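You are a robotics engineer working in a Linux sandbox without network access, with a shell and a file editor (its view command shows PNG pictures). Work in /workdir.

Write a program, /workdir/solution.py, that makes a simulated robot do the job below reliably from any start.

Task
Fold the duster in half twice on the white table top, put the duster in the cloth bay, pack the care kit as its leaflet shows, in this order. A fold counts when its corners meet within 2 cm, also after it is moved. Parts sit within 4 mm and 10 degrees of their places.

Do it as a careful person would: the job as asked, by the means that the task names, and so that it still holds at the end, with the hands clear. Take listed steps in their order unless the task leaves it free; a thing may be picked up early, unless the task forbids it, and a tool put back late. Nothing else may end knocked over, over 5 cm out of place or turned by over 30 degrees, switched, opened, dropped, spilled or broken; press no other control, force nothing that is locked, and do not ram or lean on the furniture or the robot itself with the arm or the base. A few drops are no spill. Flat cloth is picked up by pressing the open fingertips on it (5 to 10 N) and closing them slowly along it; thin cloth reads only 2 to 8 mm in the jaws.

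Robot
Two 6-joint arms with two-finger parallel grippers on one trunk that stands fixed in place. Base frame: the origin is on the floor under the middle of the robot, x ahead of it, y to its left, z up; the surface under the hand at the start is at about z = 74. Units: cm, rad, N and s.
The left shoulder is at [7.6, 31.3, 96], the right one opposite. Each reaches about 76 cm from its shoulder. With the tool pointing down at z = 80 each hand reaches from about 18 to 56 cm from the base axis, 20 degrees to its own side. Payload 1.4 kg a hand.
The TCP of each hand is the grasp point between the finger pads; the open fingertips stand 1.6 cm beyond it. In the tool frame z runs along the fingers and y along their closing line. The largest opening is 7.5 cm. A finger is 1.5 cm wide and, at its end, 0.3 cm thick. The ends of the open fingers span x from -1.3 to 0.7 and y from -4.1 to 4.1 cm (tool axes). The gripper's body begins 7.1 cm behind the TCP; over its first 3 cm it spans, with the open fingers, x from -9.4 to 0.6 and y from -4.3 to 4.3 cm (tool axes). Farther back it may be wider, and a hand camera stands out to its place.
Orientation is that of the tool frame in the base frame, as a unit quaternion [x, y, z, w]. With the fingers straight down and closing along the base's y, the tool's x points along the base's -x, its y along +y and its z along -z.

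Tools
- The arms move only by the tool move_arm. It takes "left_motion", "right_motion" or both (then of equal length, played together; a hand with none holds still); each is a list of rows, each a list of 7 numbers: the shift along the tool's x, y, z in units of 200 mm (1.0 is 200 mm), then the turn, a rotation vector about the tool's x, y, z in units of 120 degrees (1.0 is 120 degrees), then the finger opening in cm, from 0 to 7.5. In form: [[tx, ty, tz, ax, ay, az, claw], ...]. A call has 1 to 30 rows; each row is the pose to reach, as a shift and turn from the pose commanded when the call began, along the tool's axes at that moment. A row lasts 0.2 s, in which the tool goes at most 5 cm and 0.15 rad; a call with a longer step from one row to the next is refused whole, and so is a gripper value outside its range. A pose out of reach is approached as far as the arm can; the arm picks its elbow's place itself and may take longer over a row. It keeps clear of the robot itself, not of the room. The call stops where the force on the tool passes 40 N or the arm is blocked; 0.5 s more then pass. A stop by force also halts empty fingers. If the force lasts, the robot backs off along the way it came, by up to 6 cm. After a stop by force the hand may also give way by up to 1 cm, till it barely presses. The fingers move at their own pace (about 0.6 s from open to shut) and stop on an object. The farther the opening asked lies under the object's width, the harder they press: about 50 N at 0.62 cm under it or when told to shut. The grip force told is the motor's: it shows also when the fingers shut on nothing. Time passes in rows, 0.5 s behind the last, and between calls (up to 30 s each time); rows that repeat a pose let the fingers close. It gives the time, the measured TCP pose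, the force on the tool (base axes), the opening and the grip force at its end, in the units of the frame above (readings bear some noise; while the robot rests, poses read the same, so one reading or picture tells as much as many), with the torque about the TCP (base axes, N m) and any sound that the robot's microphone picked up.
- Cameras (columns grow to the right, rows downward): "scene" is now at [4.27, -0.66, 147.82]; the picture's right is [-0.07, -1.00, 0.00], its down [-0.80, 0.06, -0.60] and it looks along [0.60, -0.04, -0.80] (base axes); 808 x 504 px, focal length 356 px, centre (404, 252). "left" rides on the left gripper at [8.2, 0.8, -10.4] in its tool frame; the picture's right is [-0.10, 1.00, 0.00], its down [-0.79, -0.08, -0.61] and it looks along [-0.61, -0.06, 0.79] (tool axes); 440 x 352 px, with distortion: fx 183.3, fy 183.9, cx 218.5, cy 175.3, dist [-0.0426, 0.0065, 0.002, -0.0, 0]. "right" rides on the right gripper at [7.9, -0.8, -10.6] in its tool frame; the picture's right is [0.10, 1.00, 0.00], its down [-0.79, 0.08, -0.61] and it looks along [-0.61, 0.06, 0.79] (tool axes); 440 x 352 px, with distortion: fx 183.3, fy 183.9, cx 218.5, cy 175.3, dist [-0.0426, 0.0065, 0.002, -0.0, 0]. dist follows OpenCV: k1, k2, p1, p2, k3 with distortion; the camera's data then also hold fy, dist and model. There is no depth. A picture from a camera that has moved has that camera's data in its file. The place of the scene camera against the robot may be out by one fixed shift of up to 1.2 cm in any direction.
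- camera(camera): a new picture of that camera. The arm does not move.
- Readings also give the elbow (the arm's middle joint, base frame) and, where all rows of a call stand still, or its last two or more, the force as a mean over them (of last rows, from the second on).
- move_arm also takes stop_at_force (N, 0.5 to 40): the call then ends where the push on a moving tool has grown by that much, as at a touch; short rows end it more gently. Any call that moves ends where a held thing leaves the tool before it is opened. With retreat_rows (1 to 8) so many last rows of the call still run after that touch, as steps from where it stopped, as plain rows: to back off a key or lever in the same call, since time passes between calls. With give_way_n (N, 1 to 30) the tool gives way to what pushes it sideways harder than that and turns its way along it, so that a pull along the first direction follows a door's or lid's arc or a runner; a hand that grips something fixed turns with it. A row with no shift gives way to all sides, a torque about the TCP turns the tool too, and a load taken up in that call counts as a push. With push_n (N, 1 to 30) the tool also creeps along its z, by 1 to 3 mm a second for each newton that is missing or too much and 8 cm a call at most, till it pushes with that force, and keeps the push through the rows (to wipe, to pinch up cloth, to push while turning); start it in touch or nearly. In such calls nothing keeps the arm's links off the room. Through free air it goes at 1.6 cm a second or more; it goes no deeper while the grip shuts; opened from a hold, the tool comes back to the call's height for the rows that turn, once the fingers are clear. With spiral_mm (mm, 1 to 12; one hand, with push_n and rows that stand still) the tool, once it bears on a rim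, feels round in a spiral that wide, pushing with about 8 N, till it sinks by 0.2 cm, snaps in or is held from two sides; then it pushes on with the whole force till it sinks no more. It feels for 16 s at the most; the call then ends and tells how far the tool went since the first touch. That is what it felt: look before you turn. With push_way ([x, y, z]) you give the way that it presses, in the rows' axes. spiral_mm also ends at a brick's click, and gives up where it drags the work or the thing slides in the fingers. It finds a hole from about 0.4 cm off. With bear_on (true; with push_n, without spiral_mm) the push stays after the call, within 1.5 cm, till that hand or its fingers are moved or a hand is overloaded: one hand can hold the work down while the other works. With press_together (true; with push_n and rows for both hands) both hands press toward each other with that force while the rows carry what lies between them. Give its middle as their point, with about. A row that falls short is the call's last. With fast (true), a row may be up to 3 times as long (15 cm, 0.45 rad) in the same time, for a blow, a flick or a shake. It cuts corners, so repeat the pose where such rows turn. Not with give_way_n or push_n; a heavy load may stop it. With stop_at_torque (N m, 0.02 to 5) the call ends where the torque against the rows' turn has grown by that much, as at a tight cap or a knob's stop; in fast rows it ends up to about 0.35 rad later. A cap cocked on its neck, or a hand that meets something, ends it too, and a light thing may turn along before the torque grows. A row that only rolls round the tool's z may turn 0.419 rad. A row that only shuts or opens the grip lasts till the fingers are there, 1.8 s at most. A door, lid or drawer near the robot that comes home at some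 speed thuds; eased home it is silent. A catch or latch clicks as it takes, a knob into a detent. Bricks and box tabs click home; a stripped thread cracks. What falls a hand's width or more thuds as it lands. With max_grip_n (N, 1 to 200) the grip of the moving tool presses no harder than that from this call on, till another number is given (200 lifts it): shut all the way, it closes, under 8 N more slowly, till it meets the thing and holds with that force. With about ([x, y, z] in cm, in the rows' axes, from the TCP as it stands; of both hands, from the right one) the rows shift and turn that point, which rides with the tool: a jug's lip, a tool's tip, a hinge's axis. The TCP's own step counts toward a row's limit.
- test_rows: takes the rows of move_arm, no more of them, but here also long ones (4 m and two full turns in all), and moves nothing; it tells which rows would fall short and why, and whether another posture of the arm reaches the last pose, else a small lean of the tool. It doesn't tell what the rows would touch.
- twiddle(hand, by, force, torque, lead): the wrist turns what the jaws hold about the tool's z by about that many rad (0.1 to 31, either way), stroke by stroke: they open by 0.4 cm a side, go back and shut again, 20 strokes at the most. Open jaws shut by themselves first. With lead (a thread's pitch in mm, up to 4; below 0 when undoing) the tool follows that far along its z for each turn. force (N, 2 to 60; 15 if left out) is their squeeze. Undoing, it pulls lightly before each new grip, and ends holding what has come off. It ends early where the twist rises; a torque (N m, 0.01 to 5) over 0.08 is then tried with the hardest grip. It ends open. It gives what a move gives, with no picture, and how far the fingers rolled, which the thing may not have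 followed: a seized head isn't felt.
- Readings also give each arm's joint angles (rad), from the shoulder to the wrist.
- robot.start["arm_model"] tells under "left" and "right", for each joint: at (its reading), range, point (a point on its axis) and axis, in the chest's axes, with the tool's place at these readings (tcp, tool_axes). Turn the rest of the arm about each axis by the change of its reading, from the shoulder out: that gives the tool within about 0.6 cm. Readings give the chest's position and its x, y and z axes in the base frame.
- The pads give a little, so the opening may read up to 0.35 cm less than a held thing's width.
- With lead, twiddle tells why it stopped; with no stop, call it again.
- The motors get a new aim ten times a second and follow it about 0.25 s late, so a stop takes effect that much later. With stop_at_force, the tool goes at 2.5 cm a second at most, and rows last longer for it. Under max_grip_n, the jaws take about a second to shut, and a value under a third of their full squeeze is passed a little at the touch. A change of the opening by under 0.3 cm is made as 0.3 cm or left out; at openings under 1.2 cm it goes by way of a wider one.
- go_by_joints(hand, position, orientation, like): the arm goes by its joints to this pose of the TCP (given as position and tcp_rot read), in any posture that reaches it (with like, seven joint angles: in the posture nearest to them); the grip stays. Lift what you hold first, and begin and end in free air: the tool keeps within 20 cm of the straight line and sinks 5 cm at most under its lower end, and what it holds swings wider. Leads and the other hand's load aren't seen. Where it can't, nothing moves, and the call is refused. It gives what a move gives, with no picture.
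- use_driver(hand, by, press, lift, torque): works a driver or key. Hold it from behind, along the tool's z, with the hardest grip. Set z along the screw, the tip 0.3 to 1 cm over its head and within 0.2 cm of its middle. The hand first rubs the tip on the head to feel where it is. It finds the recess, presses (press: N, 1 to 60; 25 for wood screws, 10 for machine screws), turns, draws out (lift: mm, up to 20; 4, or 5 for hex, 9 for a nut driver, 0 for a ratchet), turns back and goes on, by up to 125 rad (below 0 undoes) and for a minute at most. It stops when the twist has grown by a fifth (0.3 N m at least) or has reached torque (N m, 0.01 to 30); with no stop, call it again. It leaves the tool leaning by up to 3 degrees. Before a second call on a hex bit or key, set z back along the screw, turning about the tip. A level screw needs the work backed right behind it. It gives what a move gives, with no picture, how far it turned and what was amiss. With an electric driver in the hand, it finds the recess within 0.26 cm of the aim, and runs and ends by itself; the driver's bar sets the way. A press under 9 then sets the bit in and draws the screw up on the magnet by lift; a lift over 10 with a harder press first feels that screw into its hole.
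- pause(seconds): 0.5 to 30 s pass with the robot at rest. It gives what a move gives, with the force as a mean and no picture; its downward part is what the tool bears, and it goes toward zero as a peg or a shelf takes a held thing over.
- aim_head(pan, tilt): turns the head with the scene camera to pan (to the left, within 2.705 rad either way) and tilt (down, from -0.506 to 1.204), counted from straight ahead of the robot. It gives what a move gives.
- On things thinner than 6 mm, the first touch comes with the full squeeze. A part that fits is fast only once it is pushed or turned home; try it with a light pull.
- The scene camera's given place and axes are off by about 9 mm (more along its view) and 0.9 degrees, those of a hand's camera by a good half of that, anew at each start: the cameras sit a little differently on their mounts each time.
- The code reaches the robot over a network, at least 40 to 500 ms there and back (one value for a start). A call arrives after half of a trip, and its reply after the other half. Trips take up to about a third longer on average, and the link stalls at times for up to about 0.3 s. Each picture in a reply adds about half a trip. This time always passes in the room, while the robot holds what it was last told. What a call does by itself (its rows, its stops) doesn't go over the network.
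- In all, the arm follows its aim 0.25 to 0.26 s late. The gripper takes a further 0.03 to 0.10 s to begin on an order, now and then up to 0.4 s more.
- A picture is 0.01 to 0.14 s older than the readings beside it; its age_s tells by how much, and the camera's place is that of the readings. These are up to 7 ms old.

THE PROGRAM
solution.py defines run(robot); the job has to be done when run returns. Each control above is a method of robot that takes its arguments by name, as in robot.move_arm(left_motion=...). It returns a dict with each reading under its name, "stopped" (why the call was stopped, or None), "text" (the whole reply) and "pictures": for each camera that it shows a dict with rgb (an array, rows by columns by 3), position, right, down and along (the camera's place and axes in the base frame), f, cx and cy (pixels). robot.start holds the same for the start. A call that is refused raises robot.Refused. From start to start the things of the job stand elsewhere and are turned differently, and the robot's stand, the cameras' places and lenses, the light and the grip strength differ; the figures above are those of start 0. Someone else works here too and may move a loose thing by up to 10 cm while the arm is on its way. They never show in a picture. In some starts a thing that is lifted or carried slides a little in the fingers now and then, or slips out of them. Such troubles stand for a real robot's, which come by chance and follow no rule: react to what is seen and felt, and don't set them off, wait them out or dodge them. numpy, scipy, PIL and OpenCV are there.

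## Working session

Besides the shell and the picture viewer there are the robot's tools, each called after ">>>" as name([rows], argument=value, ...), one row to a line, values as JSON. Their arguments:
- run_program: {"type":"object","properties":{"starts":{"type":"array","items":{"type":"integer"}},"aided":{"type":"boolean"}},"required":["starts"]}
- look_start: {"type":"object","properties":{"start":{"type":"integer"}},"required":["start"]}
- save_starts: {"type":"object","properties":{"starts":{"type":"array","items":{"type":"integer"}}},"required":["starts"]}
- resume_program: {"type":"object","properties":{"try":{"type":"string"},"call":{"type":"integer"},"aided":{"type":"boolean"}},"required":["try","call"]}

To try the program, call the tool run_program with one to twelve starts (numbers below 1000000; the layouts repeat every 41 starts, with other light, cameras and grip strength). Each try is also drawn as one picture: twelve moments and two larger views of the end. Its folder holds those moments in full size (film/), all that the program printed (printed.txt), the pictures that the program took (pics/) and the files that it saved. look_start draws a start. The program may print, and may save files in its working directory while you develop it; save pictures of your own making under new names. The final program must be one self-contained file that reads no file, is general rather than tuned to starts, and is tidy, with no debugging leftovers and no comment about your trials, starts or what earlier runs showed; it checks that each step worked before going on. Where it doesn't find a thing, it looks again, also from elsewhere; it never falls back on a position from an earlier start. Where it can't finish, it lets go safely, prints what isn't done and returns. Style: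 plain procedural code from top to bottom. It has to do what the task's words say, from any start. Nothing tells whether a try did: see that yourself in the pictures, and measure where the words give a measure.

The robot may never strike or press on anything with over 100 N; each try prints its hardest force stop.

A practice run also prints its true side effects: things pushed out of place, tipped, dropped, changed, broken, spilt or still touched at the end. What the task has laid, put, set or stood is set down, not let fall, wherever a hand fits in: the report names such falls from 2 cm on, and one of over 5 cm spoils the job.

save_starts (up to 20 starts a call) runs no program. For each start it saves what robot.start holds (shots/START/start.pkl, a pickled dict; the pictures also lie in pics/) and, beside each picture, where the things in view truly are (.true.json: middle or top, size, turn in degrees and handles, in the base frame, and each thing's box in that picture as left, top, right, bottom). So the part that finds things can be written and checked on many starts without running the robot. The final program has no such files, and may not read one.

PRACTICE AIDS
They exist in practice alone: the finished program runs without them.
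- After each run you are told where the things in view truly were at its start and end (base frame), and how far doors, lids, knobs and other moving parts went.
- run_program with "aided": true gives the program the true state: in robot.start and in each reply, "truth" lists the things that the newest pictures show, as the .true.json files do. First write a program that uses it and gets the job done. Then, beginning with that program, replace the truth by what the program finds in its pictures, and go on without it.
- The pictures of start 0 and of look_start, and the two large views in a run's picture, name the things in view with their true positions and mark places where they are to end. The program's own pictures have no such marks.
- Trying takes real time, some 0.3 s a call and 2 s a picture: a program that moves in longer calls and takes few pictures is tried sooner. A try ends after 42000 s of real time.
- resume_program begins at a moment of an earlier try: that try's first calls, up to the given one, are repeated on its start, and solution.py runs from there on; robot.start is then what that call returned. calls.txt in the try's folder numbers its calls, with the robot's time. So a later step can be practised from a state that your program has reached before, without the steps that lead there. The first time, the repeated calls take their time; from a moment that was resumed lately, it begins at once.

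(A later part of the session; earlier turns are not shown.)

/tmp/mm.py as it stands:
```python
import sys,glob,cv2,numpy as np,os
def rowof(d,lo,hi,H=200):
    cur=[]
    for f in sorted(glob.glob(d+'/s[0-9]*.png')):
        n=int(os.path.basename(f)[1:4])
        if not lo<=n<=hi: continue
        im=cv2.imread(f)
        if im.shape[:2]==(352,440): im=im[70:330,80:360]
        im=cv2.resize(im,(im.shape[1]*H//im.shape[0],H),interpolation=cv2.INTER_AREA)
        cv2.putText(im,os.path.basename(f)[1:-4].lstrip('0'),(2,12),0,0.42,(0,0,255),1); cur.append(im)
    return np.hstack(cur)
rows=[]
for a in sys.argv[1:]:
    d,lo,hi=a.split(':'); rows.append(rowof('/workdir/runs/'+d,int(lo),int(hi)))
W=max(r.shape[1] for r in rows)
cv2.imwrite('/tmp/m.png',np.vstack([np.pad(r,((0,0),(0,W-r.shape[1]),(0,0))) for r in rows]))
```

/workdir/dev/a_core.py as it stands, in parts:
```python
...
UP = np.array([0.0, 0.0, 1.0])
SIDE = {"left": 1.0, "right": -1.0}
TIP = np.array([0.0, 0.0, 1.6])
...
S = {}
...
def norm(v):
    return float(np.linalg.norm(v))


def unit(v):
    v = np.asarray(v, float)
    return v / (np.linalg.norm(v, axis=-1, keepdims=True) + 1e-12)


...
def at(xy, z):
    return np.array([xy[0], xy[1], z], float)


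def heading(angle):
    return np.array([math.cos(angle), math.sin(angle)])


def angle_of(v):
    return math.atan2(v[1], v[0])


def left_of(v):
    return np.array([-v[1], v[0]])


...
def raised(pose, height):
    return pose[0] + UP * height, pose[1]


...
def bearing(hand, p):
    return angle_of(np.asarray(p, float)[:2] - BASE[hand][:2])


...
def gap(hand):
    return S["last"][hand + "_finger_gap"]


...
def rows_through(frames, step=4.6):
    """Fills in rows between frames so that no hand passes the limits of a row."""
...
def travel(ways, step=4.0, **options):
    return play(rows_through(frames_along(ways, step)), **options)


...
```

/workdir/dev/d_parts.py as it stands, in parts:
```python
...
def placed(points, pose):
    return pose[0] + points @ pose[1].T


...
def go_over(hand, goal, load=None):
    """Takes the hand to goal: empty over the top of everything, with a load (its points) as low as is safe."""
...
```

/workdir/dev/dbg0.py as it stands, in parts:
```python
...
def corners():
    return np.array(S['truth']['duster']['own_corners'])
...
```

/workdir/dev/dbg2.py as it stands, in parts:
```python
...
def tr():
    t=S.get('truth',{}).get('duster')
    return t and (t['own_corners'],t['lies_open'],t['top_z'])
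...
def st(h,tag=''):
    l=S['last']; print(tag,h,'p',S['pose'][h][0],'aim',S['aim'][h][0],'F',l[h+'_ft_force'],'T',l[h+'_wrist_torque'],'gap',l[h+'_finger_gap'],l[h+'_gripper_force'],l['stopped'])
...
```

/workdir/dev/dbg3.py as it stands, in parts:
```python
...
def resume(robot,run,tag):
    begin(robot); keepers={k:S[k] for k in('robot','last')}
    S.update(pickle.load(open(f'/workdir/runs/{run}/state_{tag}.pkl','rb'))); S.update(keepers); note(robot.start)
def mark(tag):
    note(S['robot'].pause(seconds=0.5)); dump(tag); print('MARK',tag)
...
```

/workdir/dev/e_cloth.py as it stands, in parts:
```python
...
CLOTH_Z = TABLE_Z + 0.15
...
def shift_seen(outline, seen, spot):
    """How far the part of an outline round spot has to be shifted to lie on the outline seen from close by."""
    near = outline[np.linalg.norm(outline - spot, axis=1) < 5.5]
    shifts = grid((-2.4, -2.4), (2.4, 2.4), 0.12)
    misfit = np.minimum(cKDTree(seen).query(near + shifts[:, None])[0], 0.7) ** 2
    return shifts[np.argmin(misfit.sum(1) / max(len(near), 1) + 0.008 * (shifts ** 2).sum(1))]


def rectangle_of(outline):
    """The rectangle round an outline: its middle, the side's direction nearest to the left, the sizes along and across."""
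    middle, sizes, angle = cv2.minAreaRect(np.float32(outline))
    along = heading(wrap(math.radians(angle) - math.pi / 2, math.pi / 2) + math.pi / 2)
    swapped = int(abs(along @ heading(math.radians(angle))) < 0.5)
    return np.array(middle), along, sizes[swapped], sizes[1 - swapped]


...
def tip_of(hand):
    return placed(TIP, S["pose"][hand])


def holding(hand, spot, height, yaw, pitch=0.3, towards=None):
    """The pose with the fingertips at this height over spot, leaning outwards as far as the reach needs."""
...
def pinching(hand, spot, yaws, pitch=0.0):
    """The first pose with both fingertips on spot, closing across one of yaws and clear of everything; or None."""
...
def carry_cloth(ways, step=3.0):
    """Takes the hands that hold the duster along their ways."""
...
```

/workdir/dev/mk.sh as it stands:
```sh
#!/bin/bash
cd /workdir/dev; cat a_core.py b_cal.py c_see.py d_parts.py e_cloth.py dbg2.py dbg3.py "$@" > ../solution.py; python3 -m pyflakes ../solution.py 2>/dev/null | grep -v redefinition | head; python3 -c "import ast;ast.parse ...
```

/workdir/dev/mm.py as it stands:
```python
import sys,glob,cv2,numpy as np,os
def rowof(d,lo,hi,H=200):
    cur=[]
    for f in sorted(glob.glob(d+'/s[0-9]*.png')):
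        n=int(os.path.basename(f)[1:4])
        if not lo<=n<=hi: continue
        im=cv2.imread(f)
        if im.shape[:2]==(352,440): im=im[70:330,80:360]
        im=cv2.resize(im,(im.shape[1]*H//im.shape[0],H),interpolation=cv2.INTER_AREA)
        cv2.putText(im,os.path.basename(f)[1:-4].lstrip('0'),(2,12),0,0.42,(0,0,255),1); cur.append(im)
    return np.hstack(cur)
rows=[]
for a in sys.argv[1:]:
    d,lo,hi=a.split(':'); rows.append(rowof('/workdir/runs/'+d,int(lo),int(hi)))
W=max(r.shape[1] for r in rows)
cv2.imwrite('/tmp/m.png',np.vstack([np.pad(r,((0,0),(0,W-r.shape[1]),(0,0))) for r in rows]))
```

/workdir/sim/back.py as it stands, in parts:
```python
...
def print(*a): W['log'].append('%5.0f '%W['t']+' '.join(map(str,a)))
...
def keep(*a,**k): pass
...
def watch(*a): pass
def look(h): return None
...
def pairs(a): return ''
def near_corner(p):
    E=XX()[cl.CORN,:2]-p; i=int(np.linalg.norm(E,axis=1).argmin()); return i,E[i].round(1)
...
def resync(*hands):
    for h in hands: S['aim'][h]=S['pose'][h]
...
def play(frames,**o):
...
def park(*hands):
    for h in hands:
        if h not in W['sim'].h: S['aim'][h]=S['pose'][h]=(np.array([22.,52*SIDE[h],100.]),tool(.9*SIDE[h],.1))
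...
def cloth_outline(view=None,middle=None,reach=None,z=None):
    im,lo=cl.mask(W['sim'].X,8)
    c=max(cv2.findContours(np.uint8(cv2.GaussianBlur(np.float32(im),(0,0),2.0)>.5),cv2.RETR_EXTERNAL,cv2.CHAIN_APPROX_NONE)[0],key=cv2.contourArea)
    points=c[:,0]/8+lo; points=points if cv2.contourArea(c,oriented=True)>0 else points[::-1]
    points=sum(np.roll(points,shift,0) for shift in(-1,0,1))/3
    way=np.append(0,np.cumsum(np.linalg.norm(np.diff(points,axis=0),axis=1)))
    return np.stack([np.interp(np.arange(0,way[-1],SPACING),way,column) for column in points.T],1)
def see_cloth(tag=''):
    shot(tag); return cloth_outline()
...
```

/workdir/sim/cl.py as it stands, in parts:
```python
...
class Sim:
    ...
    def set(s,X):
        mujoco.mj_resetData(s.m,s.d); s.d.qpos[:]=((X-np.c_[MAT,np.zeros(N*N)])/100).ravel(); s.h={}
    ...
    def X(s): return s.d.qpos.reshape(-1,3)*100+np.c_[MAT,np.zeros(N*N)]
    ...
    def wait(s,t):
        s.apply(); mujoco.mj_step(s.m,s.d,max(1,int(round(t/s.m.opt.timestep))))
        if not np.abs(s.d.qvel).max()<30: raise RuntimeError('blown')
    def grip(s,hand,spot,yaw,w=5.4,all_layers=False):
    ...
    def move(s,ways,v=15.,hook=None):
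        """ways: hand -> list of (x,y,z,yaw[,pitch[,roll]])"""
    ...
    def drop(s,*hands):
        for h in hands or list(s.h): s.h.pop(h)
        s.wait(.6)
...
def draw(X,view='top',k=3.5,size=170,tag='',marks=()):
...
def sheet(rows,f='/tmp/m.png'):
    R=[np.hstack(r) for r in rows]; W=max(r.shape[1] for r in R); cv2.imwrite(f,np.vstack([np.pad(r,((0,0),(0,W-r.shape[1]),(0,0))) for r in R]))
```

View /tmp/m.png

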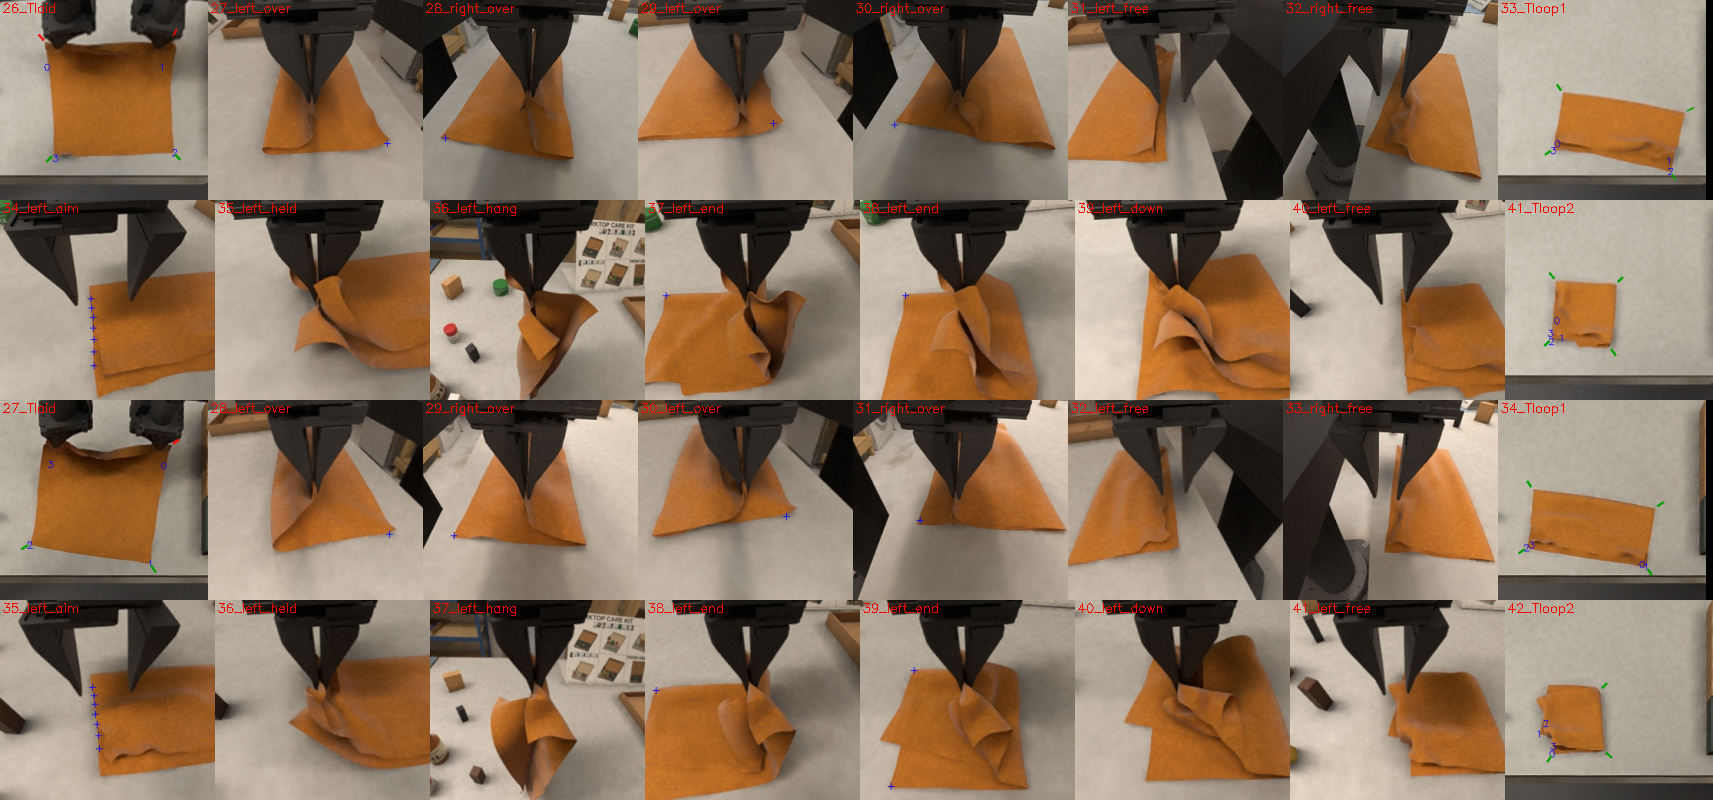

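```bash
cd /workdir; for r in 028 029 030 031 039 040 041; do echo == $r; tail -8 runs/${r}_start21/log.txt | cut -c1-260; done; python3 -c "import torch" ; python3 -c "import sklearn"; python3 -c "import mujoco; print(mujoco.__version__)"
```

```text
== 028
 550.0 up7 ([[26.2, 1.3, 74.1], [33.6, -24.1, 81.2], [32.5, -24.3, 82.0], [27.2, 0.7, 74.2]], 0.43, 82.5) [27.4, 1.4, 26.7, 1.2, 27.5, 26.6] 0.32
 554.0 up ([[36.1, -21.7, 74.1], [33.4, -25.6, 100.4], [32.3, -25.6, 100.9], [35.9, -21.7, 74.1]], 0.08, 103.0) [26.7, 1.2, 27.3, 0.2, 27.3, 26.7] 0.32
 554.0 top 6 up ([[36.0, -21.7, 74.1], [33.5, -25.7, 100.4], [32.4, -25.6, 101.0], [35.8, -21.7, 74.1]], 0.08, 103.0) area False [26.7, 1.3, 27.4, 0.2, 27.4, 26.7]
 559.6 laid ([[34.6, -19.8, 74.1], [29.3, -5.0, 81.0], [28.3, -5.0, 81.8], [36.5, -20.3, 74.1]], 0.36, 81.9) [17.2, 1.3, 19.0, 2.0, 17.8, 18.3] 0.32
 559.6 top 8 laid ([[34.6, -19.8, 74.1], [29.3, -5.0, 81.0], [28.3, -5.0, 81.8], [36.5, -20.3, 74.1]], 0.36, 81.9) area False [17.2, 1.3, 19.0, 2.0, 17.8, 18.3]
 565.0 down ([[33.0, -22.1, 74.1], [34.4, -24.6, 74.5], [32.6, -24.8, 77.1], [36.1, -20.7, 74.1]], 0.24, 77.7) [2.9, 3.2, 6.2, 3.4, 4.1, 4.3] 0.32
 569.5 free ([[33.0, -22.0, 74.1], [34.2, -24.7, 74.5], [32.9, -25.1, 74.6], [36.1, -20.7, 74.1]], 0.24, 77.4) [3.0, 1.4, 5.5, 3.4, 3.1, 4.4] 3.01
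 574.6 top 11 quarter ([[33.0, -22.0, 74.1], [34.2, -24.7, 74.5], [32.9, -25.1, 74.6], [36.1, -20.7, 74.1]], 0.24, 77.4) area 201 [3.0, 1.4, 5.5, 3.4, 3.1, 4.4]
== 029
 525.8 58 2 0.4 0.5 []
 525.8 58 2 0.8 0.3 []
 525.8 58 2 0.8 0.5 []
 525.8 58 2 1.1 0.3 []
 525.8 58 2 1.1 0.5 []
 525.8 58 2 1.57 0.3 []
 525.8 58 2 1.57 0.5 []
 525.8 every row is in reach
== 030
 645.7 insets {'left': np.float64(2.7869276596405745), 'right': np.float64(3.474407003069192)}
 654.7 top 11 laid ([[46.8, 6.0, 80.6], [47.0, -21.7, 80.1], [26.4, -16.7, 74.6], [38.2, 9.7, 74.1]], 0.63, 82.4) area 622 [27.7, 21.9, 28.9, 11.4, 31.1, 33.2]
 654.7 laid None
 654.7 False
 660.1    PLAY stopped in row 18 (left hand): the force on the tool passed its limit at 43 N (the readings are from after the stop); the commanded pose is now the measured one []
 663.7    PLAY stopped in row 14 (left hand): the force on the tool passed its limit at 43 N (the readings are from after the stop); the commanded pose is now the measured one []
 667.5    PLAY stopped in row 14 (right hand): the force on the tool passed its limit at 46 N (the readings are from after the stop); the commanded pose is now the measured one []
 667.5 top 12 half ([[35.3, 8.5, 104.2], [28.9, -16.3, 104.8], [30.7, -7.2, 87.9], [28.6, 14.1, 94.0]], 0.18, 109.1) area 600 [25.6, 19.3, 22.3, 13.4, 23.1, 32.3]
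== 031
 577.2 take right [ 37.91 -23.  ] shift [0.24 0.36] (1, array([-4.2,  0.5])) opening 5.2
 585.8 pinch right p [ 38.25 -22.73  76.02] aim [ 38.25 -22.73  76.02] F [0.0, 0.2, 8.0] T [0.02, 0.03, 0.0] gap 0.34 46.4 None
 587.4    asked [ 38.15 -22.64] down [ 0.22 -0.02] got [ 0.32 -0.09  0.44] now [-0.58 -0.27  2.81] gap 0.34
 591.9 over bay ([[37.9, -31.3, 74.1], [45.4, -42.1, 90.5], [43.8, -44.4, 93.4], [38.5, -31.5, 74.2]], 0.23, 94.3) [21.0, 4.0, 23.7, 0.6, 24.1, 20.6] 0.34 tip [ 49.28 -40.09  92.43]
 597.1 down ([[40.0, -30.0, 74.1], [45.8, -53.0, 74.5], [43.4, -55.2, 76.9], [41.2, -30.1, 74.2]], 0.39, 78.3) [23.7, 4.0, 25.3, 1.2, 25.6, 23.4] 0.34 tip [ 49.59 -51.82  76.49]
 600.6 free ([[40.0, -30.0, 74.1], [45.5, -52.9, 74.5], [42.8, -55.7, 74.5], [41.2, -30.1, 74.2]], 0.43, 78.2) [23.6, 3.9, 25.7, 1.2, 25.9, 23.2] 2.21 tip [ 48.97 -56.01  82.43]
 600.6 BAY ([[40.0, -30.0, 74.1], [45.5, -52.9, 74.5], [42.8, -55.7, 74.5], [41.2, -30.1, 74.2]], 0.43, 78.2) [23.6, 3.9, 25.7, 1.2, 25.9, 23.2] ('in frame', [[-2.3, 12.2, 0.1], [3.1, -10.7, 0.5], [0.4, -13.5, 0.5], [-1.1, 12.1, 0.2]])
 605.2 snap 15 scene  ([[40.0, -30.0, 74.1], [45.5, -52.9, 74.5], [42.8, -55.7, 74.5], [41.2, -30.1, 74.2]], 0.43, 78.2)
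== 039
 585.7 crease_static shut right p [ 37.79 -13.41  75.85] aim [ 37.79 -13.41  75.85] F [-0.7, 2.2, 9.6] T [-0.03, 0.02, -0.01] gap 1.41 56.7 None
 585.7 crease_static_shut ([[31.2, -23.6, 74.2], [34.2, -21.3, 74.3], [31.6, -24.9, 74.1], [30.3, -22.8, 74.2]], 0.21, 76.7) [3.8, 4.4, 2.5, 1.2, 1.4, 4.2] 1.41 tip [ 37.82 -13.58  74.26]
 588.4 crease_static_up ([[30.4, -23.5, 74.2], [33.5, -21.4, 74.3], [30.5, -25.0, 74.1], [29.6, -22.8, 74.2]], 0.2, 80.9) [3.7, 4.7, 2.4, 1.1, 1.5, 4.1] 1.39 tip [ 37.31 -14.58  78.76]
 591.5 crease_static_hang ([[31.0, -17.8, 79.2], [31.7, -18.1, 78.7], [30.6, -19.3, 78.2], [31.2, -17.4, 77.2]], 0.08, 91.7) [0.9, 1.7, 2.2, 2.0, 1.8, 1.7] 1.39 tip [ 37.51 -18.69  89.55]
 597.1 crease_static_laid ([[31.2, -16.9, 74.6], [32.0, -20.9, 74.1], [30.8, -21.7, 74.3], [31.2, -18.5, 74.3]], 0.22, 78.3) [4.1, 1.5, 3.2, 1.6, 4.8, 2.5] 1.39 tip [37.35 -9.31 76.11]
 600.6 crease_static_free ([[31.1, -13.9, 74.5], [32.4, -17.6, 74.5], [31.2, -18.2, 74.9], [31.4, -16.2, 74.2]], 0.25, 77.4) [3.9, 1.4, 2.1, 2.3, 4.3, 1.7] 2.16 tip [37.11 -4.92 82.59]
 600.6 ('in frame', [[-0.4, 2.6, 0.5], [0.9, -1.1, 0.5], [-0.3, -1.7, 0.9], [-0.1, 0.3, 0.2]])
 605.7 top 9 end ([[31.1, -13.9, 74.5], [32.4, -17.6, 74.5], [31.2, -18.2, 74.9], [31.4, -16.2, 74.2]], 0.25, 77.4) area 203 [3.9, 1.4, 2.1, 2.3, 4.3, 1.7]
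== 040
 585.5 crease_sym shut right p [ 37.64 -11.39  75.87] aim [ 37.64 -11.39  75.87] F [0.2, -0.2, 9.6] T [0.08, 0.04, -0.02] gap 1.38 55.2 None
 585.5 crease_sym_shut ([[31.1, -22.7, 74.2], [34.1, -20.3, 74.3], [31.5, -23.9, 74.1], [30.2, -22.2, 74.2]], 0.22, 76.5) [3.8, 4.4, 2.1, 1.0, 1.3, 4.3] 1.38 tip [ 37.66 -11.6   74.28]
 588.1 crease_sym_up ([[30.6, -20.4, 74.2], [33.7, -18.2, 74.3], [30.6, -21.9, 74.1], [29.7, -20.0, 74.2]], 0.2, 80.6) [3.8, 4.8, 2.1, 1.0, 1.5, 4.4] 1.34 tip [ 37.4  -11.54  78.75]
 591.2 crease_sym_hang ([[31.6, -14.9, 78.5], [32.7, -15.1, 77.6], [31.0, -17.3, 77.7], [32.0, -14.4, 76.2]], 0.1, 91.4) [1.4, 2.8, 3.4, 2.4, 2.6, 1.7] 1.34 tip [ 37.47 -15.7   89.6 ]
 596.7 crease_sym_laid ([[31.5, -14.8, 75.6], [33.8, -14.9, 74.1], [30.8, -18.2, 74.1], [31.9, -14.4, 74.6]], 0.21, 77.8) [2.7, 4.5, 4.0, 1.1, 3.8, 2.0] 1.34 tip [37.11 -6.39 75.92]
 600.3 crease_sym_free ([[31.0, -11.5, 75.3], [32.2, -14.2, 74.1], [30.5, -15.0, 74.7], [31.7, -11.2, 74.7]], 0.24, 76.6) [3.2, 2.0, 4.0, 1.0, 3.6, 3.1] 2.21 tip [36.91 -1.89 82.34]
 600.3 ('in frame', [[-0.4, 1.5, 1.3], [0.9, -1.2, 0.1], [-0.9, -2.0, 0.7], [0.3, 1.8, 0.7]])
 605.5 top 9 end ([[31.0, -11.5, 75.3], [32.2, -14.2, 74.1], [30.5, -15.0, 74.7], [31.7, -11.2, 74.7]], 0.24, 76.6) area 201 [3.2, 2.0, 4.0, 1.0, 3.6, 3.1]
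== 041
 588.6 far_static shut right p [ 42.05 -17.29  75.9 ] aim [ 42.05 -17.29  75.9 ] F [2.3, 0.7, 9.4] T [0.03, 0.07, 0.02] gap 0.4 57.0 None
 588.6 far_static_shut ([[32.2, -24.7, 74.2], [35.2, -22.4, 74.3], [32.3, -26.1, 74.1], [31.3, -24.0, 74.2]], 0.21, 77.6) [3.8, 4.7, 2.3, 1.1, 1.4, 4.2] 0.4 tip [ 41.92 -17.3   74.31]
 591.3 far_static_up ([[32.4, -24.6, 74.1], [35.3, -22.2, 74.3], [32.5, -26.5, 74.1], [31.8, -23.9, 74.1]], 0.19, 81.4) [3.8, 5.1, 2.7, 0.9, 1.9, 3.9] 0.38 tip [ 40.55 -17.64  78.67]
 594.4 far_static_hang ([[35.4, -23.0, 78.2], [35.6, -23.8, 79.6], [35.2, -25.8, 80.3], [37.4, -19.9, 76.4]], 0.11, 92.2) [1.6, 2.2, 7.4, 4.1, 3.5, 5.4] 0.38 tip [ 36.35 -17.8   89.45]
 599.8 far_static_laid ([[35.9, -23.6, 74.2], [37.7, -22.4, 74.1], [35.9, -25.7, 74.5], [36.9, -21.1, 74.0]], 0.21, 78.9) [2.2, 3.8, 4.7, 2.7, 2.1, 1.5] 0.38 tip [ 45.61 -17.2   75.85]
 603.3 far_static_free ([[35.9, -23.6, 74.2], [37.6, -22.5, 74.1], [35.7, -25.5, 74.4], [36.8, -21.1, 74.0]], 0.27, 76.5) [2.0, 3.6, 4.6, 2.7, 1.9, 1.6] 2.18 tip [ 50.01 -17.16  82.18]
 603.3 ('in frame', [[-0.6, -0.4, 0.2], [1.1, 0.7, 0.1], [-0.8, -2.3, 0.4], [0.3, 2.1, 0.0]])
 610.6 top 9 end ([[35.9, -23.6, 74.2], [37.6, -22.5, 74.1], [35.7, -25.5, 74.4], [36.8, -21.1, 74.0]], 0.27, 76.5) area 213 [2.0, 3.6, 4.6, 2.7, 1.9, 1.6]
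3.10.0Traceback (most recent call last):
  File "<string>", line 1, in <module>
    import torch
ModuleNotFoundError: No module named 'torch'
Traceback (most recent call last):
  File "<string>", line 1, in <module>
    import sklearn
ModuleNotFoundError: No module named 'sklearn'
```

```bash
cd /workdir/sim
cat > f2s.py <<'E'
import cl, numpy as np, pickle, os, sys, math
from multiprocessing import Pool
N=cl.N
def half(young,seed=0):
    s=cl.Sim(young=young); L=cl.L
    # edge x=+L/2 is folded back to x=-L/2, crease stays far
    s.grip('l',(L/2-1.4,L/2-2.6),math.pi/2,5.2); s.grip('r',(L/2-1.4,-L/2+2.6),math.pi/2,5.2)
    way=[(L/2-3,4),(L/2-8,10),(0,12),(-L/2+9,7),(-L/2+5,3),(-L/2+3.2,1.)]
    s.move({h:[(x,sg*(L/2-2.6),z,math.pi/2) for x,z in way] for h,sg in(('l',1),('r',-1))}); s.drop(); s.wait(1)
    return s.X
def ideal(young):
    s=cl.Sim(young=young); X=s.X.copy(); u=cl.MAT[:,0]
    X[:,0]=-np.abs(u); X[:,2]=np.where(u>0.01,.4+.8*np.exp(-(u-1.8)**2/6),np.where(u>-.01,.6,.1)); s.set(X); s.wait(1.5); return s.X
def score(X):
    C=X[cl.CORN]; D=np.linalg.norm(C[:,None]-C,axis=2)
    return D.max(), np.linalg.norm(X[8*N]-X[8*N+N-1]), np.linalg.norm(X[8]-X[(N-1)*N+8])
def job(a):
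    young,inset,kind=a; X=ideal(young); s=cl.Sim(young=young); s.set(X); s.wait(.1); pics=[]
    sh=lambda t='':pics.append(cl.draw(s.X,k=4,size=140,tag=t))
    x=X[0,0]+inset; y0=X[:,1].max()
    s.grip('a',(x,y0-1.4),0,5.2,all_layers=True)
    tgt=lambda: s.X[[0,(N-1)*N],:2].mean(0)
    if kind=='arc': way=[(y0-3,4),(y0-7,9),(0,12),(-5,9)]
    if kind=='low': way=[(y0-3,3),(y0-8,5),(0,6),(-5,5)]
    if kind=='high': way=[(y0-3,5),(y0-6,12),(2,17),(-3,12),(-6,9)]
    if kind=='vhigh': way=[(y0-3,5),(y0-6,12),(0,23),(-2,17),(-2,12),(-4,9)]
    s.move({'a':[(x,y,z,0) for y,z in way]},hook=lambda:sh())
    for r,z in [(4,5.5),(1.5,2.8),(0,1.3)]:
        t=tgt(); s.move({'a':[(t[0]+inset,t[1]+3.6+r,z,0)]},8)
    sh('down'); s.drop(); s.wait(.6); sc=score(s.X); sh('%.1f %.1f %.1f'%sc); pics[0]=cl.draw(X,k=4,size=140,tag=f'{young:.0e} {inset} {kind}')
    return pics[:1]+pics[-5:]
if __name__=='__main__':
    args=[(y,i,k) for k in('low','arc','high','vhigh') for i in(3,5,7) for y in(6e4,1.6e5)]
    with Pool(2) as P: out=P.map(job,args)
    cl.sheet([out[i]+out[i+1] for i in range(0,len(out),2)])
E
time python3 f2s.py
```

```text
real	1m56.916s
user	3m50.106s
sys	0m0.189s
```

View /tmp/m.png

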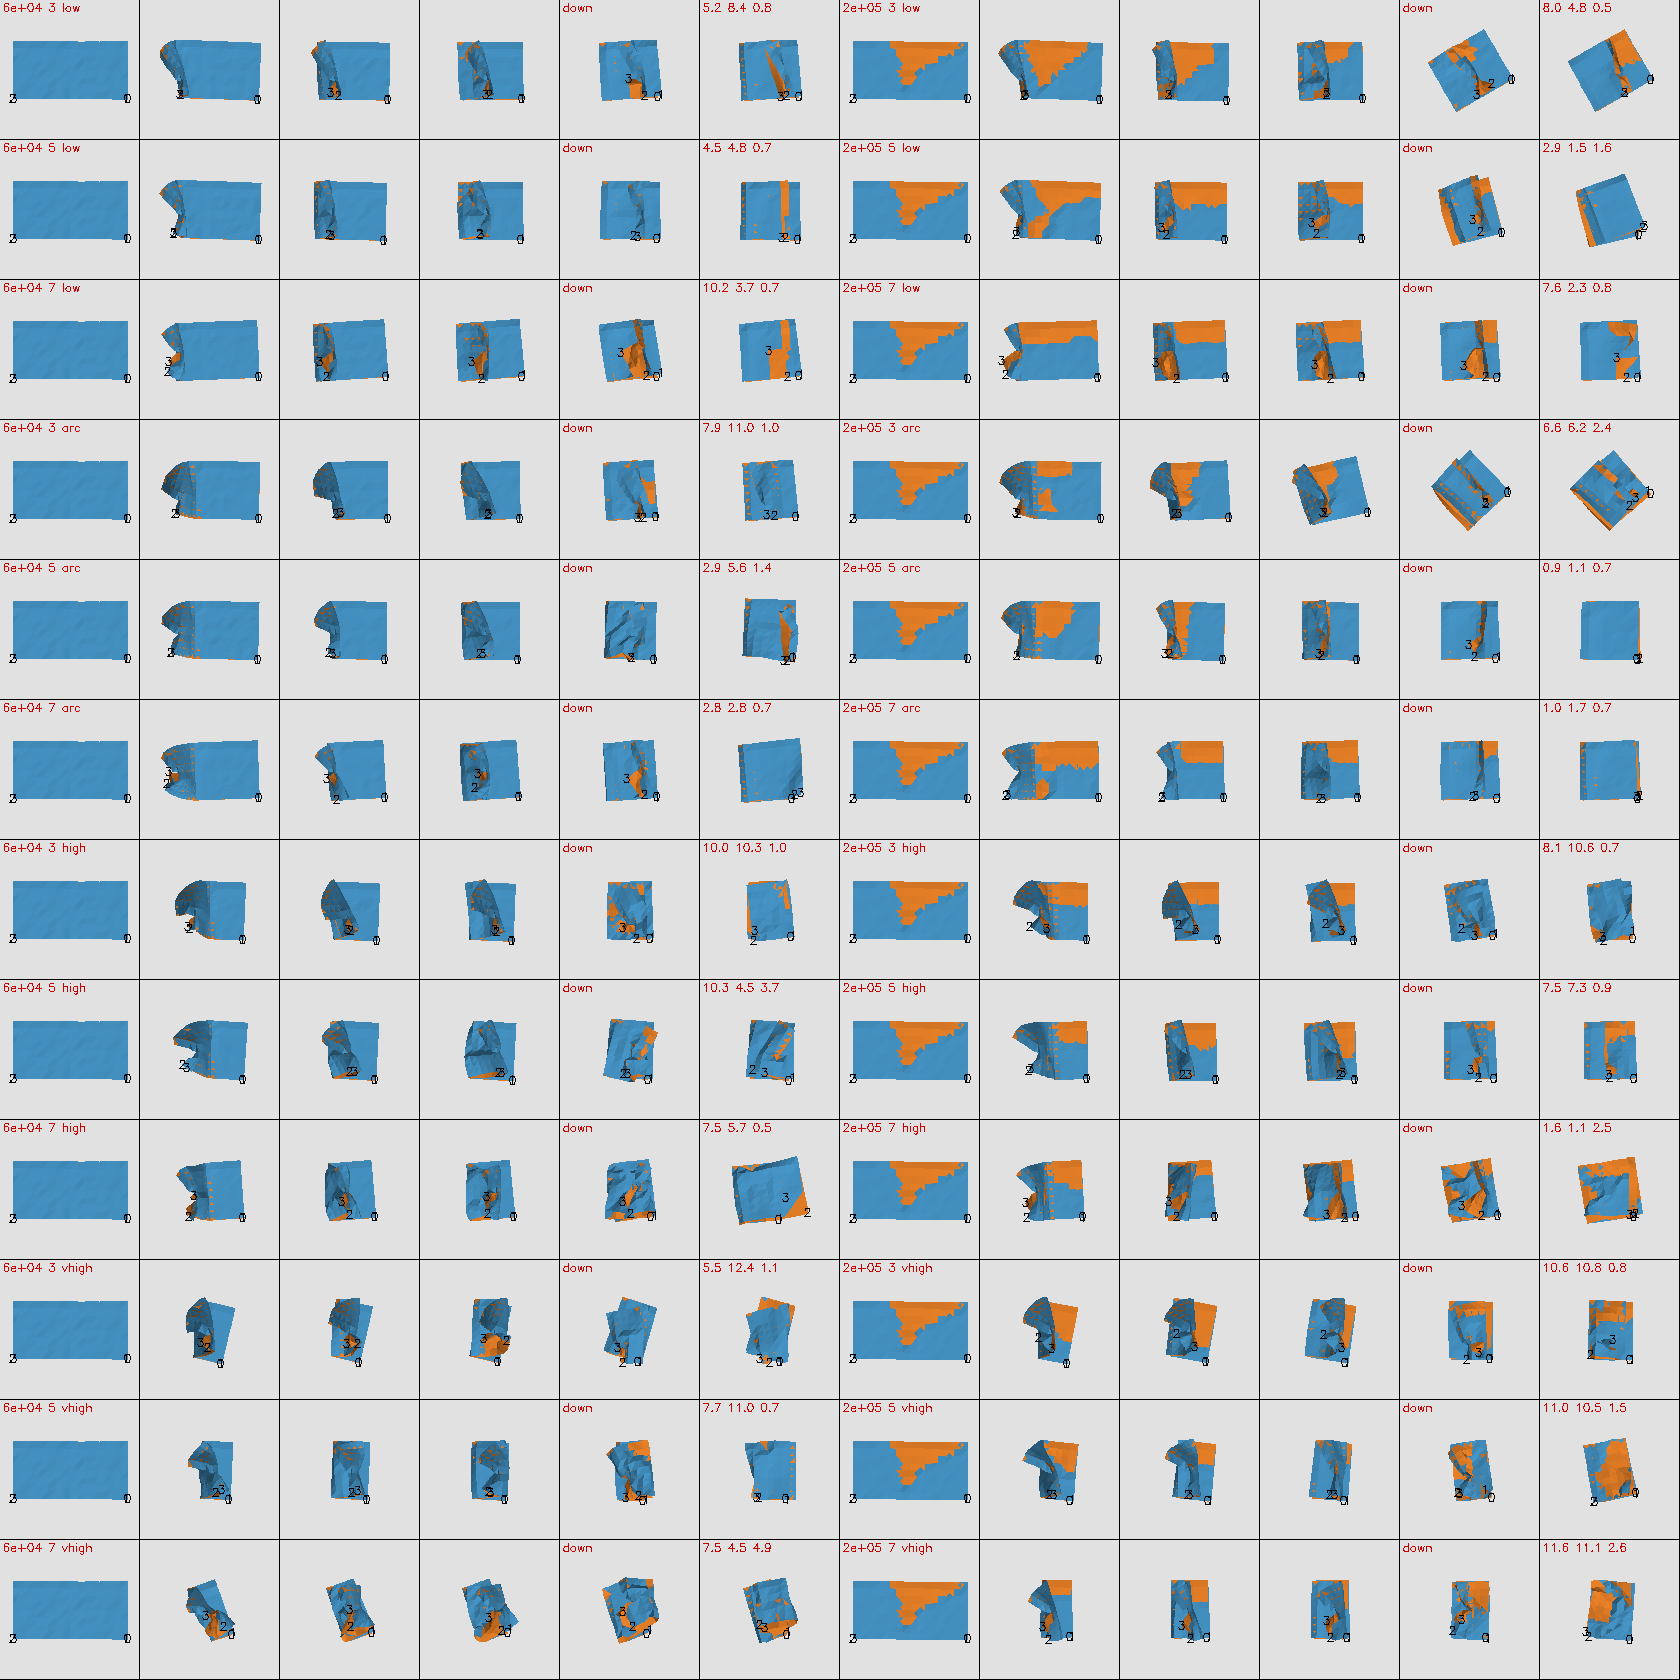

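```bash
cd /workdir; cat dev/g1.py dev/g5.py; ls runs/026_start21/*.pkl; grep -n "def go_over" -A32 dev/d_parts.py; grep -n "def hand_points" -A22 dev/*.py | grep -v "^dev/[^cd]" | head -40; grep -n "def look" -A22 dev/c_see.py; for s in 1 5; do grep -n pause runs/042_start$s/calls.txt | cut -c1-100; done
```

```text
def rect_of(outline):
    (x, y), (w, h), a = cv2.minAreaRect(np.float32(outline))
    a = math.radians(a) + (0 if w > h else math.pi / 2)
    along = heading(a); along = along * np.sign(along[1])
    return np.array([x, y]), along, max(w, h), min(w, h)

def side_look(hand, target, tag):
    travel({hand: [(at(target[:2] + [-2, 30 * SIDE[hand]], 92), tool(-1.3 * SIDE[hand], 0.3))]})
    keep(look(hand), tag)

def run(robot):
    resume(robot, '026_start21', 'half')
    outline = see_cloth('half')
    mid, along, length, width = rect_of(outline)
    print('rect', mid, along, length, width)
    hand = 'right'
    ahead = -left_of(along)
    yaw = angle_of(ahead)
    pose = pinching(hand, mid, yaw)
    S['grip'][hand] = 6.0
    go_over(hand, raised(pose, 5.0))
    keep(look(hand), 'before')
    print('held', pinch(hand, pose, 6.0), tr())
    keep(look(hand), 'held')
    carry_cloth({hand: [holding(hand, mid, 9, yaw, 0), holding(hand, mid, 17, yaw, 0)]}, 2.0)
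    keep(look(hand), 'up'); snap('scene', 'up'); print(tr(), dists())
    carry_cloth({hand: [holding(hand, mid, 14, yaw, 0), holding(hand, mid - along * 15, 2.5, yaw, 0), holding(hand, mid - along * 17, 1.2, yaw, 0)]}, 2.0)
    keep(look(hand), 'down'); print(tr(), dists())
    let_go(hand); keep(look(hand), 'free'); park(hand)
    see_cloth('quarter')
import glob
def scoop(hand, out_dir, opening, depth, t, force, tag, travel_in=1.0, step=0.4, pitch=0.0, wmin=2.0, lateral=0.0, yaw=None):
    outline = see_cloth('quarter')
    middle, along, length, width = rectangle_of(outline)
    axes = [along, -along, left_of(along), -left_of(along)]
    out = max(axes, key=lambda a: a @ out_dir)
    side_ = (outline - middle) @ left_of(out)
    edge = outline[((outline - middle) @ out > 4) & (np.abs(side_ - lateral) < 2)].mean(0)
    spot = edge + out * (opening / 2 - depth)
    yaws = sorted(angle_of(out) + np.array([0.5, -0.5]) * math.pi, key=lambda y: -heading(y) @ heading(bearing(hand, spot) if yaw is None else yaw))
    pose = pinching(hand, spot, yaws, pitch)
    sign = np.sign(pose[1][:2, 1] @ out)
    S['grip'][hand] = opening
    go_over(hand, raised(pose, 5))
    view = look(hand); seen = cloth_outline(view, spot, 9, CLOTH_Z + 0.3)
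    shift = shift_seen(outline, seen, edge); print('edge', edge, 'shift', shift)
    pose = (pose[0] + at(out * (shift @ out), 0), pose[1])
    tipped = lambda w: pose[1] @ rot([sign * math.asin(t / max(w, wmin)), 0, 0])
    at_w = lambda w, up: (placed(TIP, pose) + UP * up - tipped(w) @ TIP - at(out, 0) * travel_in * (opening - w) / 2, tipped(w))
    play(rows_through([{hand: (*at_w(opening, up), opening)} for up in (3.0, 1.5, 0.7)], 3.0))
    keep(look(hand), tag + '_down')
    ws = [opening] * 6 + list(np.arange(opening - step, 0.5, -step)) + [0, 0]
    rows = [{hand: (*at_w(w, 0.7 - 0.04 * (k + 1)), float(w))} for k, w in enumerate(ws)]
    play(rows, push_n=force, push_way=[float(v) for v in tipped(opening).T @ -UP]); st(hand, tag + ' shut')
    S['grip'][hand] = 0
    watch(hand, tag + '_shut')
    straight(hand, S['aim'][hand][0] + UP * 7, pose[1], step=2.0, rest=1); resync(hand)
    watch(hand, tag + '_up')
    here = tip_of(hand)[:2]; L = CLOTH / 2 - depth
    yaw_ = angle_of(-pose[1][:2, 0])
    travel({hand: [holding(hand, here - out * 4, L + 6, yaw_, pitch)]}, 2.0)
    watch(hand, tag + '_hang'); keep(picture('scene'), 'scene')
    travel({hand: [holding(hand, here + out * (x - 6), h, yaw_, pitch) for x, h in ((0, L + 2), (1.5, L - 1.0), (4, L - 2.5), (L + 1, 1.8), (L + 2, 1.3))]}, 1.5)
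    watch(hand, tag + '_laid')
    stroke_off([hand], out)
    watch(hand, tag + '_free'); print(pairs(heading(0)))
    park(hand); see_cloth('end')

def run(robot):
    resume(robot, '026_start21', 'half'); resync(*SIDE); S['grip'] = {h: gap(h) for h in SIDE}
    n = max(int(p.split('/')[-1][:3]) for p in glob.glob('/workdir/runs/0*') if glob.glob(p + '/calls.txt')) - 32
    print('variant', n)
    if n == 6: scoop('right', heading(math.pi / 2), 6.0, 4.8, 0.3, 8, 'crease_static')
    if n == 7: scoop('right', heading(math.pi / 2), 5.5, 4.6, 0.3, 8, 'crease_sym', travel_in=0.0)
    if n == 8: scoop('right', heading(0), 6.0, 4.8, 0.3, 8, 'far_static', yaw=1.5)
runs/026_start21/state_clear.pkl
runs/026_start21/state_half.pkl
runs/026_start21/state_laid.pkl
232:def go_over(hand, goal, load=None):
233-    """Takes the hand to goal: empty over the top of everything, with a load (its points) as low as is safe."""
234-    points, things = hand_points(S["grip"][hand]), obstacles()
235-    points = points if load is None else np.vstack([points, load])
236-    ends = (S["aim"][hand], goal)
237-    for level in np.arange(TABLE_Z + (13 if load is None else 2.5), TABLE_Z + 15, 1.5):
238-        way = [raised(pose, max(0.0, level - placed(points, pose)[:, 2].min())) for pose in ends]
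239-        way[1:1] = [(at([30, pose[0][1]], pose[0][2]), pose[1]) for pose in way
240-                    if pose[0][0] < 29 and abs(pose[0][1]) < 48 and norm(goal[0][:2] - ends[0][0][:2]) > 6]
241-        frames = frames_along({hand: way}, 2.0)[len(frames_along({hand: way[:1]}, 2.0)):]
242-        if all(clearance(placed(points, frame[hand][:2]), things) > 1.4 for frame in frames):
243-            break
244-    way = [with_room(hand, way[0]), *way[1:-1], with_room(hand, way[-1])]
245-    return travel({hand: [raised(ends[0], 1.0), *way, goal]})
246-
247-
248-def settle(hand, goal, step=2.0):
249-    """Moves to goal and takes up once what the soft joints leave between the command and the pose."""
250-    whole = straight(hand, *goal, step=step)
251-    behind = goal[0] - S["pose"][hand][0]
252-    if whole and 0.12 < norm(behind) < 1.0:
253-        whole = straight(hand, goal[0] + behind, goal[1])
254-    return whole
255-
256-
257-def closer_look(name, view, pose, radius):
258-    """The part's pose in a hand's picture if it still rests the same way near pose, or is hidden there; else None."""
259-    shape = PARTS[name]
260-    if behind_plate(view["tool"], pose[0]):
261-        return pose
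262-    turns = [0.0] if shape["round"] and is_upright(pose) else np.arange(-0.3, 0.31, 0.15)
263-    score, found = best_pose(shape, [view], grid(pose[0][:2] - radius, pose[0][:2] + radius, 0.2), pose[0][2],
264-                             [rot([0, 0, turn]) @ pose[1] for turn in turns], shaded=True)
dev/d_parts.py:47:def hand_points(opening):
dev/d_parts.py-48-    """Points on the fingers, the gripper's body and its camera, in tool axes."""
dev/d_parts.py-49-    body = [[-4.4 + 5 * math.cos(a), 5 * math.sin(a), z] for a in np.arange(10) * math.pi / 5
dev/d_parts.py-50-            for z in (-7.1, -10.0, -14.0, -18.0)]
dev/d_parts.py-51-    rail = [[x, y, -7.1] for x in (0.6, -2.0, -4.5, -7.0) for y in np.linspace(-7, 7, 7)]
dev/d_parts.py-52-    camera = [[8.6 + x, y, -11.4 + z] for x in (-1.7, 1.7) for y in (-2.2, 0, 2.2) for z in (-1.7, 1.7)]
dev/d_parts.py-53-    return np.vstack([finger_points(opening, 1), finger_points(opening, -1), body, rail, camera, [[4.0, 0, -11.0]]])
dev/d_parts.py-54-
dev/d_parts.py-55-
dev/d_parts.py-56-def placed(points, pose):
dev/d_parts.py-57-    return pose[0] + points @ pose[1].T
dev/d_parts.py-58-
dev/d_parts.py-59-
dev/d_parts.py-60-def table_spots(step, border):
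dev/d_parts.py-61-    x, y = S["table"]
dev/d_parts.py-62-    return grid((max(x - 34 + border, 17), y - 59 + border), (x + 34 - border, y + 59 - border), step)
dev/d_parts.py-63-
dev/d_parts.py-64-
dev/d_parts.py-65-def is_upright(pose):
dev/d_parts.py-66-    return pose[1][2, 2] > 0.95
dev/d_parts.py-67-
dev/d_parts.py-68-
dev/d_parts.py-69-def search_part(name, views, near=None, stands=False):
144:def look(name):
145-    return studied(picture(name))
146-
147-
148-def likeness(view, colour):
149-    """For each pixel, from 0 to 1, how well it has this colour."""
150-    if colour not in view["likeness"]:
151-        centre, tolerance = np.float32(COLOURS[colour]).reshape(2, 3)
152-        view["likeness"][colour] = np.exp(-0.5 * (((view["tones"] - centre) / tolerance) ** 2).sum(2))
153-    return view["likeness"][colour]
154-
155-
156-def edges_seen(shape, view, places, R):
157-    """For the shape at each of the places: its edge points, their pixels and normals, and which of them show."""
158-    points, directions, normals, others, crease = shape["edges"]
159-    points = places[:, None] + points @ R.T
160-    to_camera = view["pose"][0] - points
161-    first, second = ((to_camera * (n @ R.T)).sum(-1) > 0 for n in (normals, others))
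162-    pixels = project(view, points)
163-    along = unit(project(view, points + 0.05 * directions @ R.T) - pixels)
164-    shows = ((first != second) | (first & crease)) & (sample(view["free"], pixels, 0) > 0)
165-    return points, pixels, along[..., ::-1] * [-1, 1], shows
166-
5:5 9.8 s pause
9:9 14.9 s pause
13:13 20.3 s pause
17:17 24.5 s pause
21:21 29.2 s pause
25:25 33.4 s pause
29:29 38.8 s pause
33:33 44.0 s pause
142:142 183.2 s pause
208:208 322.9 s pause
248:248 391.1 s pause
272:272 429.4 s pause
7:7 9.5 s pause
11:11 14.2 s pause
15:15 19.2 s pause
19:19 23.0 s pause
23:23 27.3 s pause
27:27 31.2 s pause
31:31 36.3 s pause
35:35 40.9 s pause
85:85 102.2 s pause
167:167 287.6 s pause
208:208 351.3 s pause
232:232 387.2 s pause
```

```bash
cd /workdir/dev; cat > h0.py <<'E'

def press_rows(frames, force):
    down = np.mean([R.T @ -UP for _, R, _ in frames[0].values()], 0)
    return play(frames, push_n=force, push_way=[float(v) for v in unit(down)])


def turn_duster(outline):
    middle, along, length, width = rectangle_of(outline)
    goal = S["zone"] + [length / 2 - 1, 0]
    frames = []
    for share in np.linspace(0, 1, 20):
        angle = angle_of(along) + share * (math.pi - angle_of(along))
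        centre = middle + share * (goal - middle)
        frames.append({hand: (*holding(hand, centre + side * 9 * heading(angle), 0.5, angle - (3 + side) * math.pi / 4,
                                       0.1 * (side > 0)), 0) for hand, side in SIDE.items()})
    for hand in SIDE:
        S["grip"][hand] = 0
        go_over(hand, raised(frames[0][hand][:2], 4))
    for hand in SIDE: keep(look(hand), hand + '_before')
    play(rows_through([{hand: (p + UP * up, R, 0) for hand, (p, R, _) in frames[0].items()} for up in (1.5, 0.3, 0.3)], 2.0))
    print(press_rows(frames[:1] * 5 + frames + frames[-1:] * 2, 4))
    for hand in SIDE: st(hand, 'turned'); print(tip_of(hand), placed(TIP, frames[-1][hand][:2])); watch(hand, 'turned')
    travel({hand: [raised(S["aim"][hand], 6)] for hand in SIDE}); resync(*SIDE)
    park(*SIDE)


def grip_rows(poses, inward, openings, start, sag=0.0):
    """Rows in which the fingers move while the inner one keeps its place."""
    return [{hand: (p + at(inward * (start - opening) / 2 - sag * heading(bearing(hand, p)) * np.clip((k - 1) / 4, 0, 1), -0.04 * (k + 1)), R, float(opening))
             for hand, (p, R) in poses.items()} for k, opening in enumerate(openings)]


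def scoop_end(outline, inset=2.3, depth=3.6, outside=1.4, pitch=0.5, still=1.0):
    middle, along, width, length = rectangle_of(outline)
    ahead = -left_of(along); opening = depth + outside
    poses, spots = {}, {}
    for hand, side in SIDE.items():
        corner = outline[np.argmax(outline @ (along * side - ahead))]
        spots[hand] = corner - along * side * inset + ahead * (depth - outside) / 2
        poses[hand] = pinching(hand, spots[hand], [angle_of(-along * side)], pitch)
        S["grip"][hand] = opening
        print(hand, corner, near_corner(corner), go_over(hand, raised(poses[hand], 4.0)))
    for hand in SIDE:
        view = look(hand); seen = cloth_outline(view, spots[hand], 9, CLOTH_Z + 0.15)
        shift = shift_seen(outline, seen, spots[hand]); print('shift', shift)
        keep(view, hand + "_aim", [at(q + shift, CLOTH_Z) for q in outline[::6] if norm(q - spots[hand]) < 5.5])
        poses[hand] = (poses[hand][0] + at(shift, 0), poses[hand][1])
    play(rows_through([{hand: (*raised(poses[hand], up), opening) for hand in SIDE} for up in (2.5, 1.2, 0.6)], 3.0))
    print('down', [tip_of(h) - placed(TIP, poses[h]) for h in SIDE])
    here = {hand: S["aim"][hand] for hand in SIDE}
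    print(press_rows(grip_rows(here, ahead * still, [opening] * 5 + list(np.arange(opening - 0.4, 0.5, -0.4)) + [0] * 2, opening, 0.7), 6))
    for hand in SIDE: st(hand, 'shut'); print(tip_of(hand) - placed(TIP, poses[hand])); watch(hand, 'shut')
    travel({hand: [raised(S["aim"][hand], 4.0)] * 2 for hand in SIDE}, 2.0); resync(*SIDE)
    for hand in SIDE: watch(hand, 'up')
    return ahead


def fold_away(outline, inset=2.3, depth=3.6, pitch=0.5):
    middle, along, width, length = rectangle_of(outline)
    ahead = -left_of(along)
    corners = {hand: outline[np.argmax(outline @ (along * side + ahead))] for hand, side in SIDE.items()}
    for stations in ([(22, 5), (18, 9), (12, 11), (8, 8.5)], [(5, 5.8), (2.5, 3.4)], [(0.8, 1.9), (0, 1.4)]):
        carry_cloth({hand: [holding(hand, corners[hand] - along * side * inset - ahead * (depth + rest), height,
                                    angle_of(-along * side), pitch, ahead) for rest, height in stations] for hand, side in SIDE.items()}, 2.0)
        for hand in SIDE:
            view = look(hand); seen = cloth_outline(view, corners[hand], 9, CLOTH_Z + 0.15)
            shift = shift_seen(outline, seen, corners[hand] + ahead * 2.5)
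            print("over", hand, corners[hand], shift, near_corner(corners[hand] + shift), "tip", tip_of(hand), tr())
            keep(view, hand + "_over", [at(corners[hand] + shift, CLOTH_Z)])
    return ahead


def spread_release(inward, opening=4.5, force=3):
    here = {hand: raised(S["aim"][hand], -0.6) for hand in SIDE}
    print(press_rows(grip_rows(here, inward, [0] * 4 + list(np.arange(0.6, opening, 0.5)) + [opening] * 2, 0), force))
    for hand in SIDE: st(hand, 'open'); watch(hand, 'open')
    travel({hand: [raised(S["aim"][hand], 6.0)] for hand in SIDE}, 2.0); resync(*SIDE)
    for hand in SIDE: watch(hand, 'free')
E
cat > h1.py <<'E'

def run(robot):
    resume(robot, '026_start21', 'half'); resync(*SIDE); S['grip'] = {h: gap(h) for h in SIDE}
    S['duster'] = None
    outline = see_cloth('half'); print(rectangle_of(outline), S['zone'], S['table'])
    turn_duster(outline)
    outline = see_cloth('turned'); print(rectangle_of(outline)); mark('turned')
    scoop_end(outline)
    ahead = fold_away(outline)
    spread_release(-ahead)
    park(*SIDE); print(rectangle_of(see_cloth('quarter')), pairs(ahead)); mark('quarter')
E
./mk.sh h0.py h1.py
```

```text
(no output)
```

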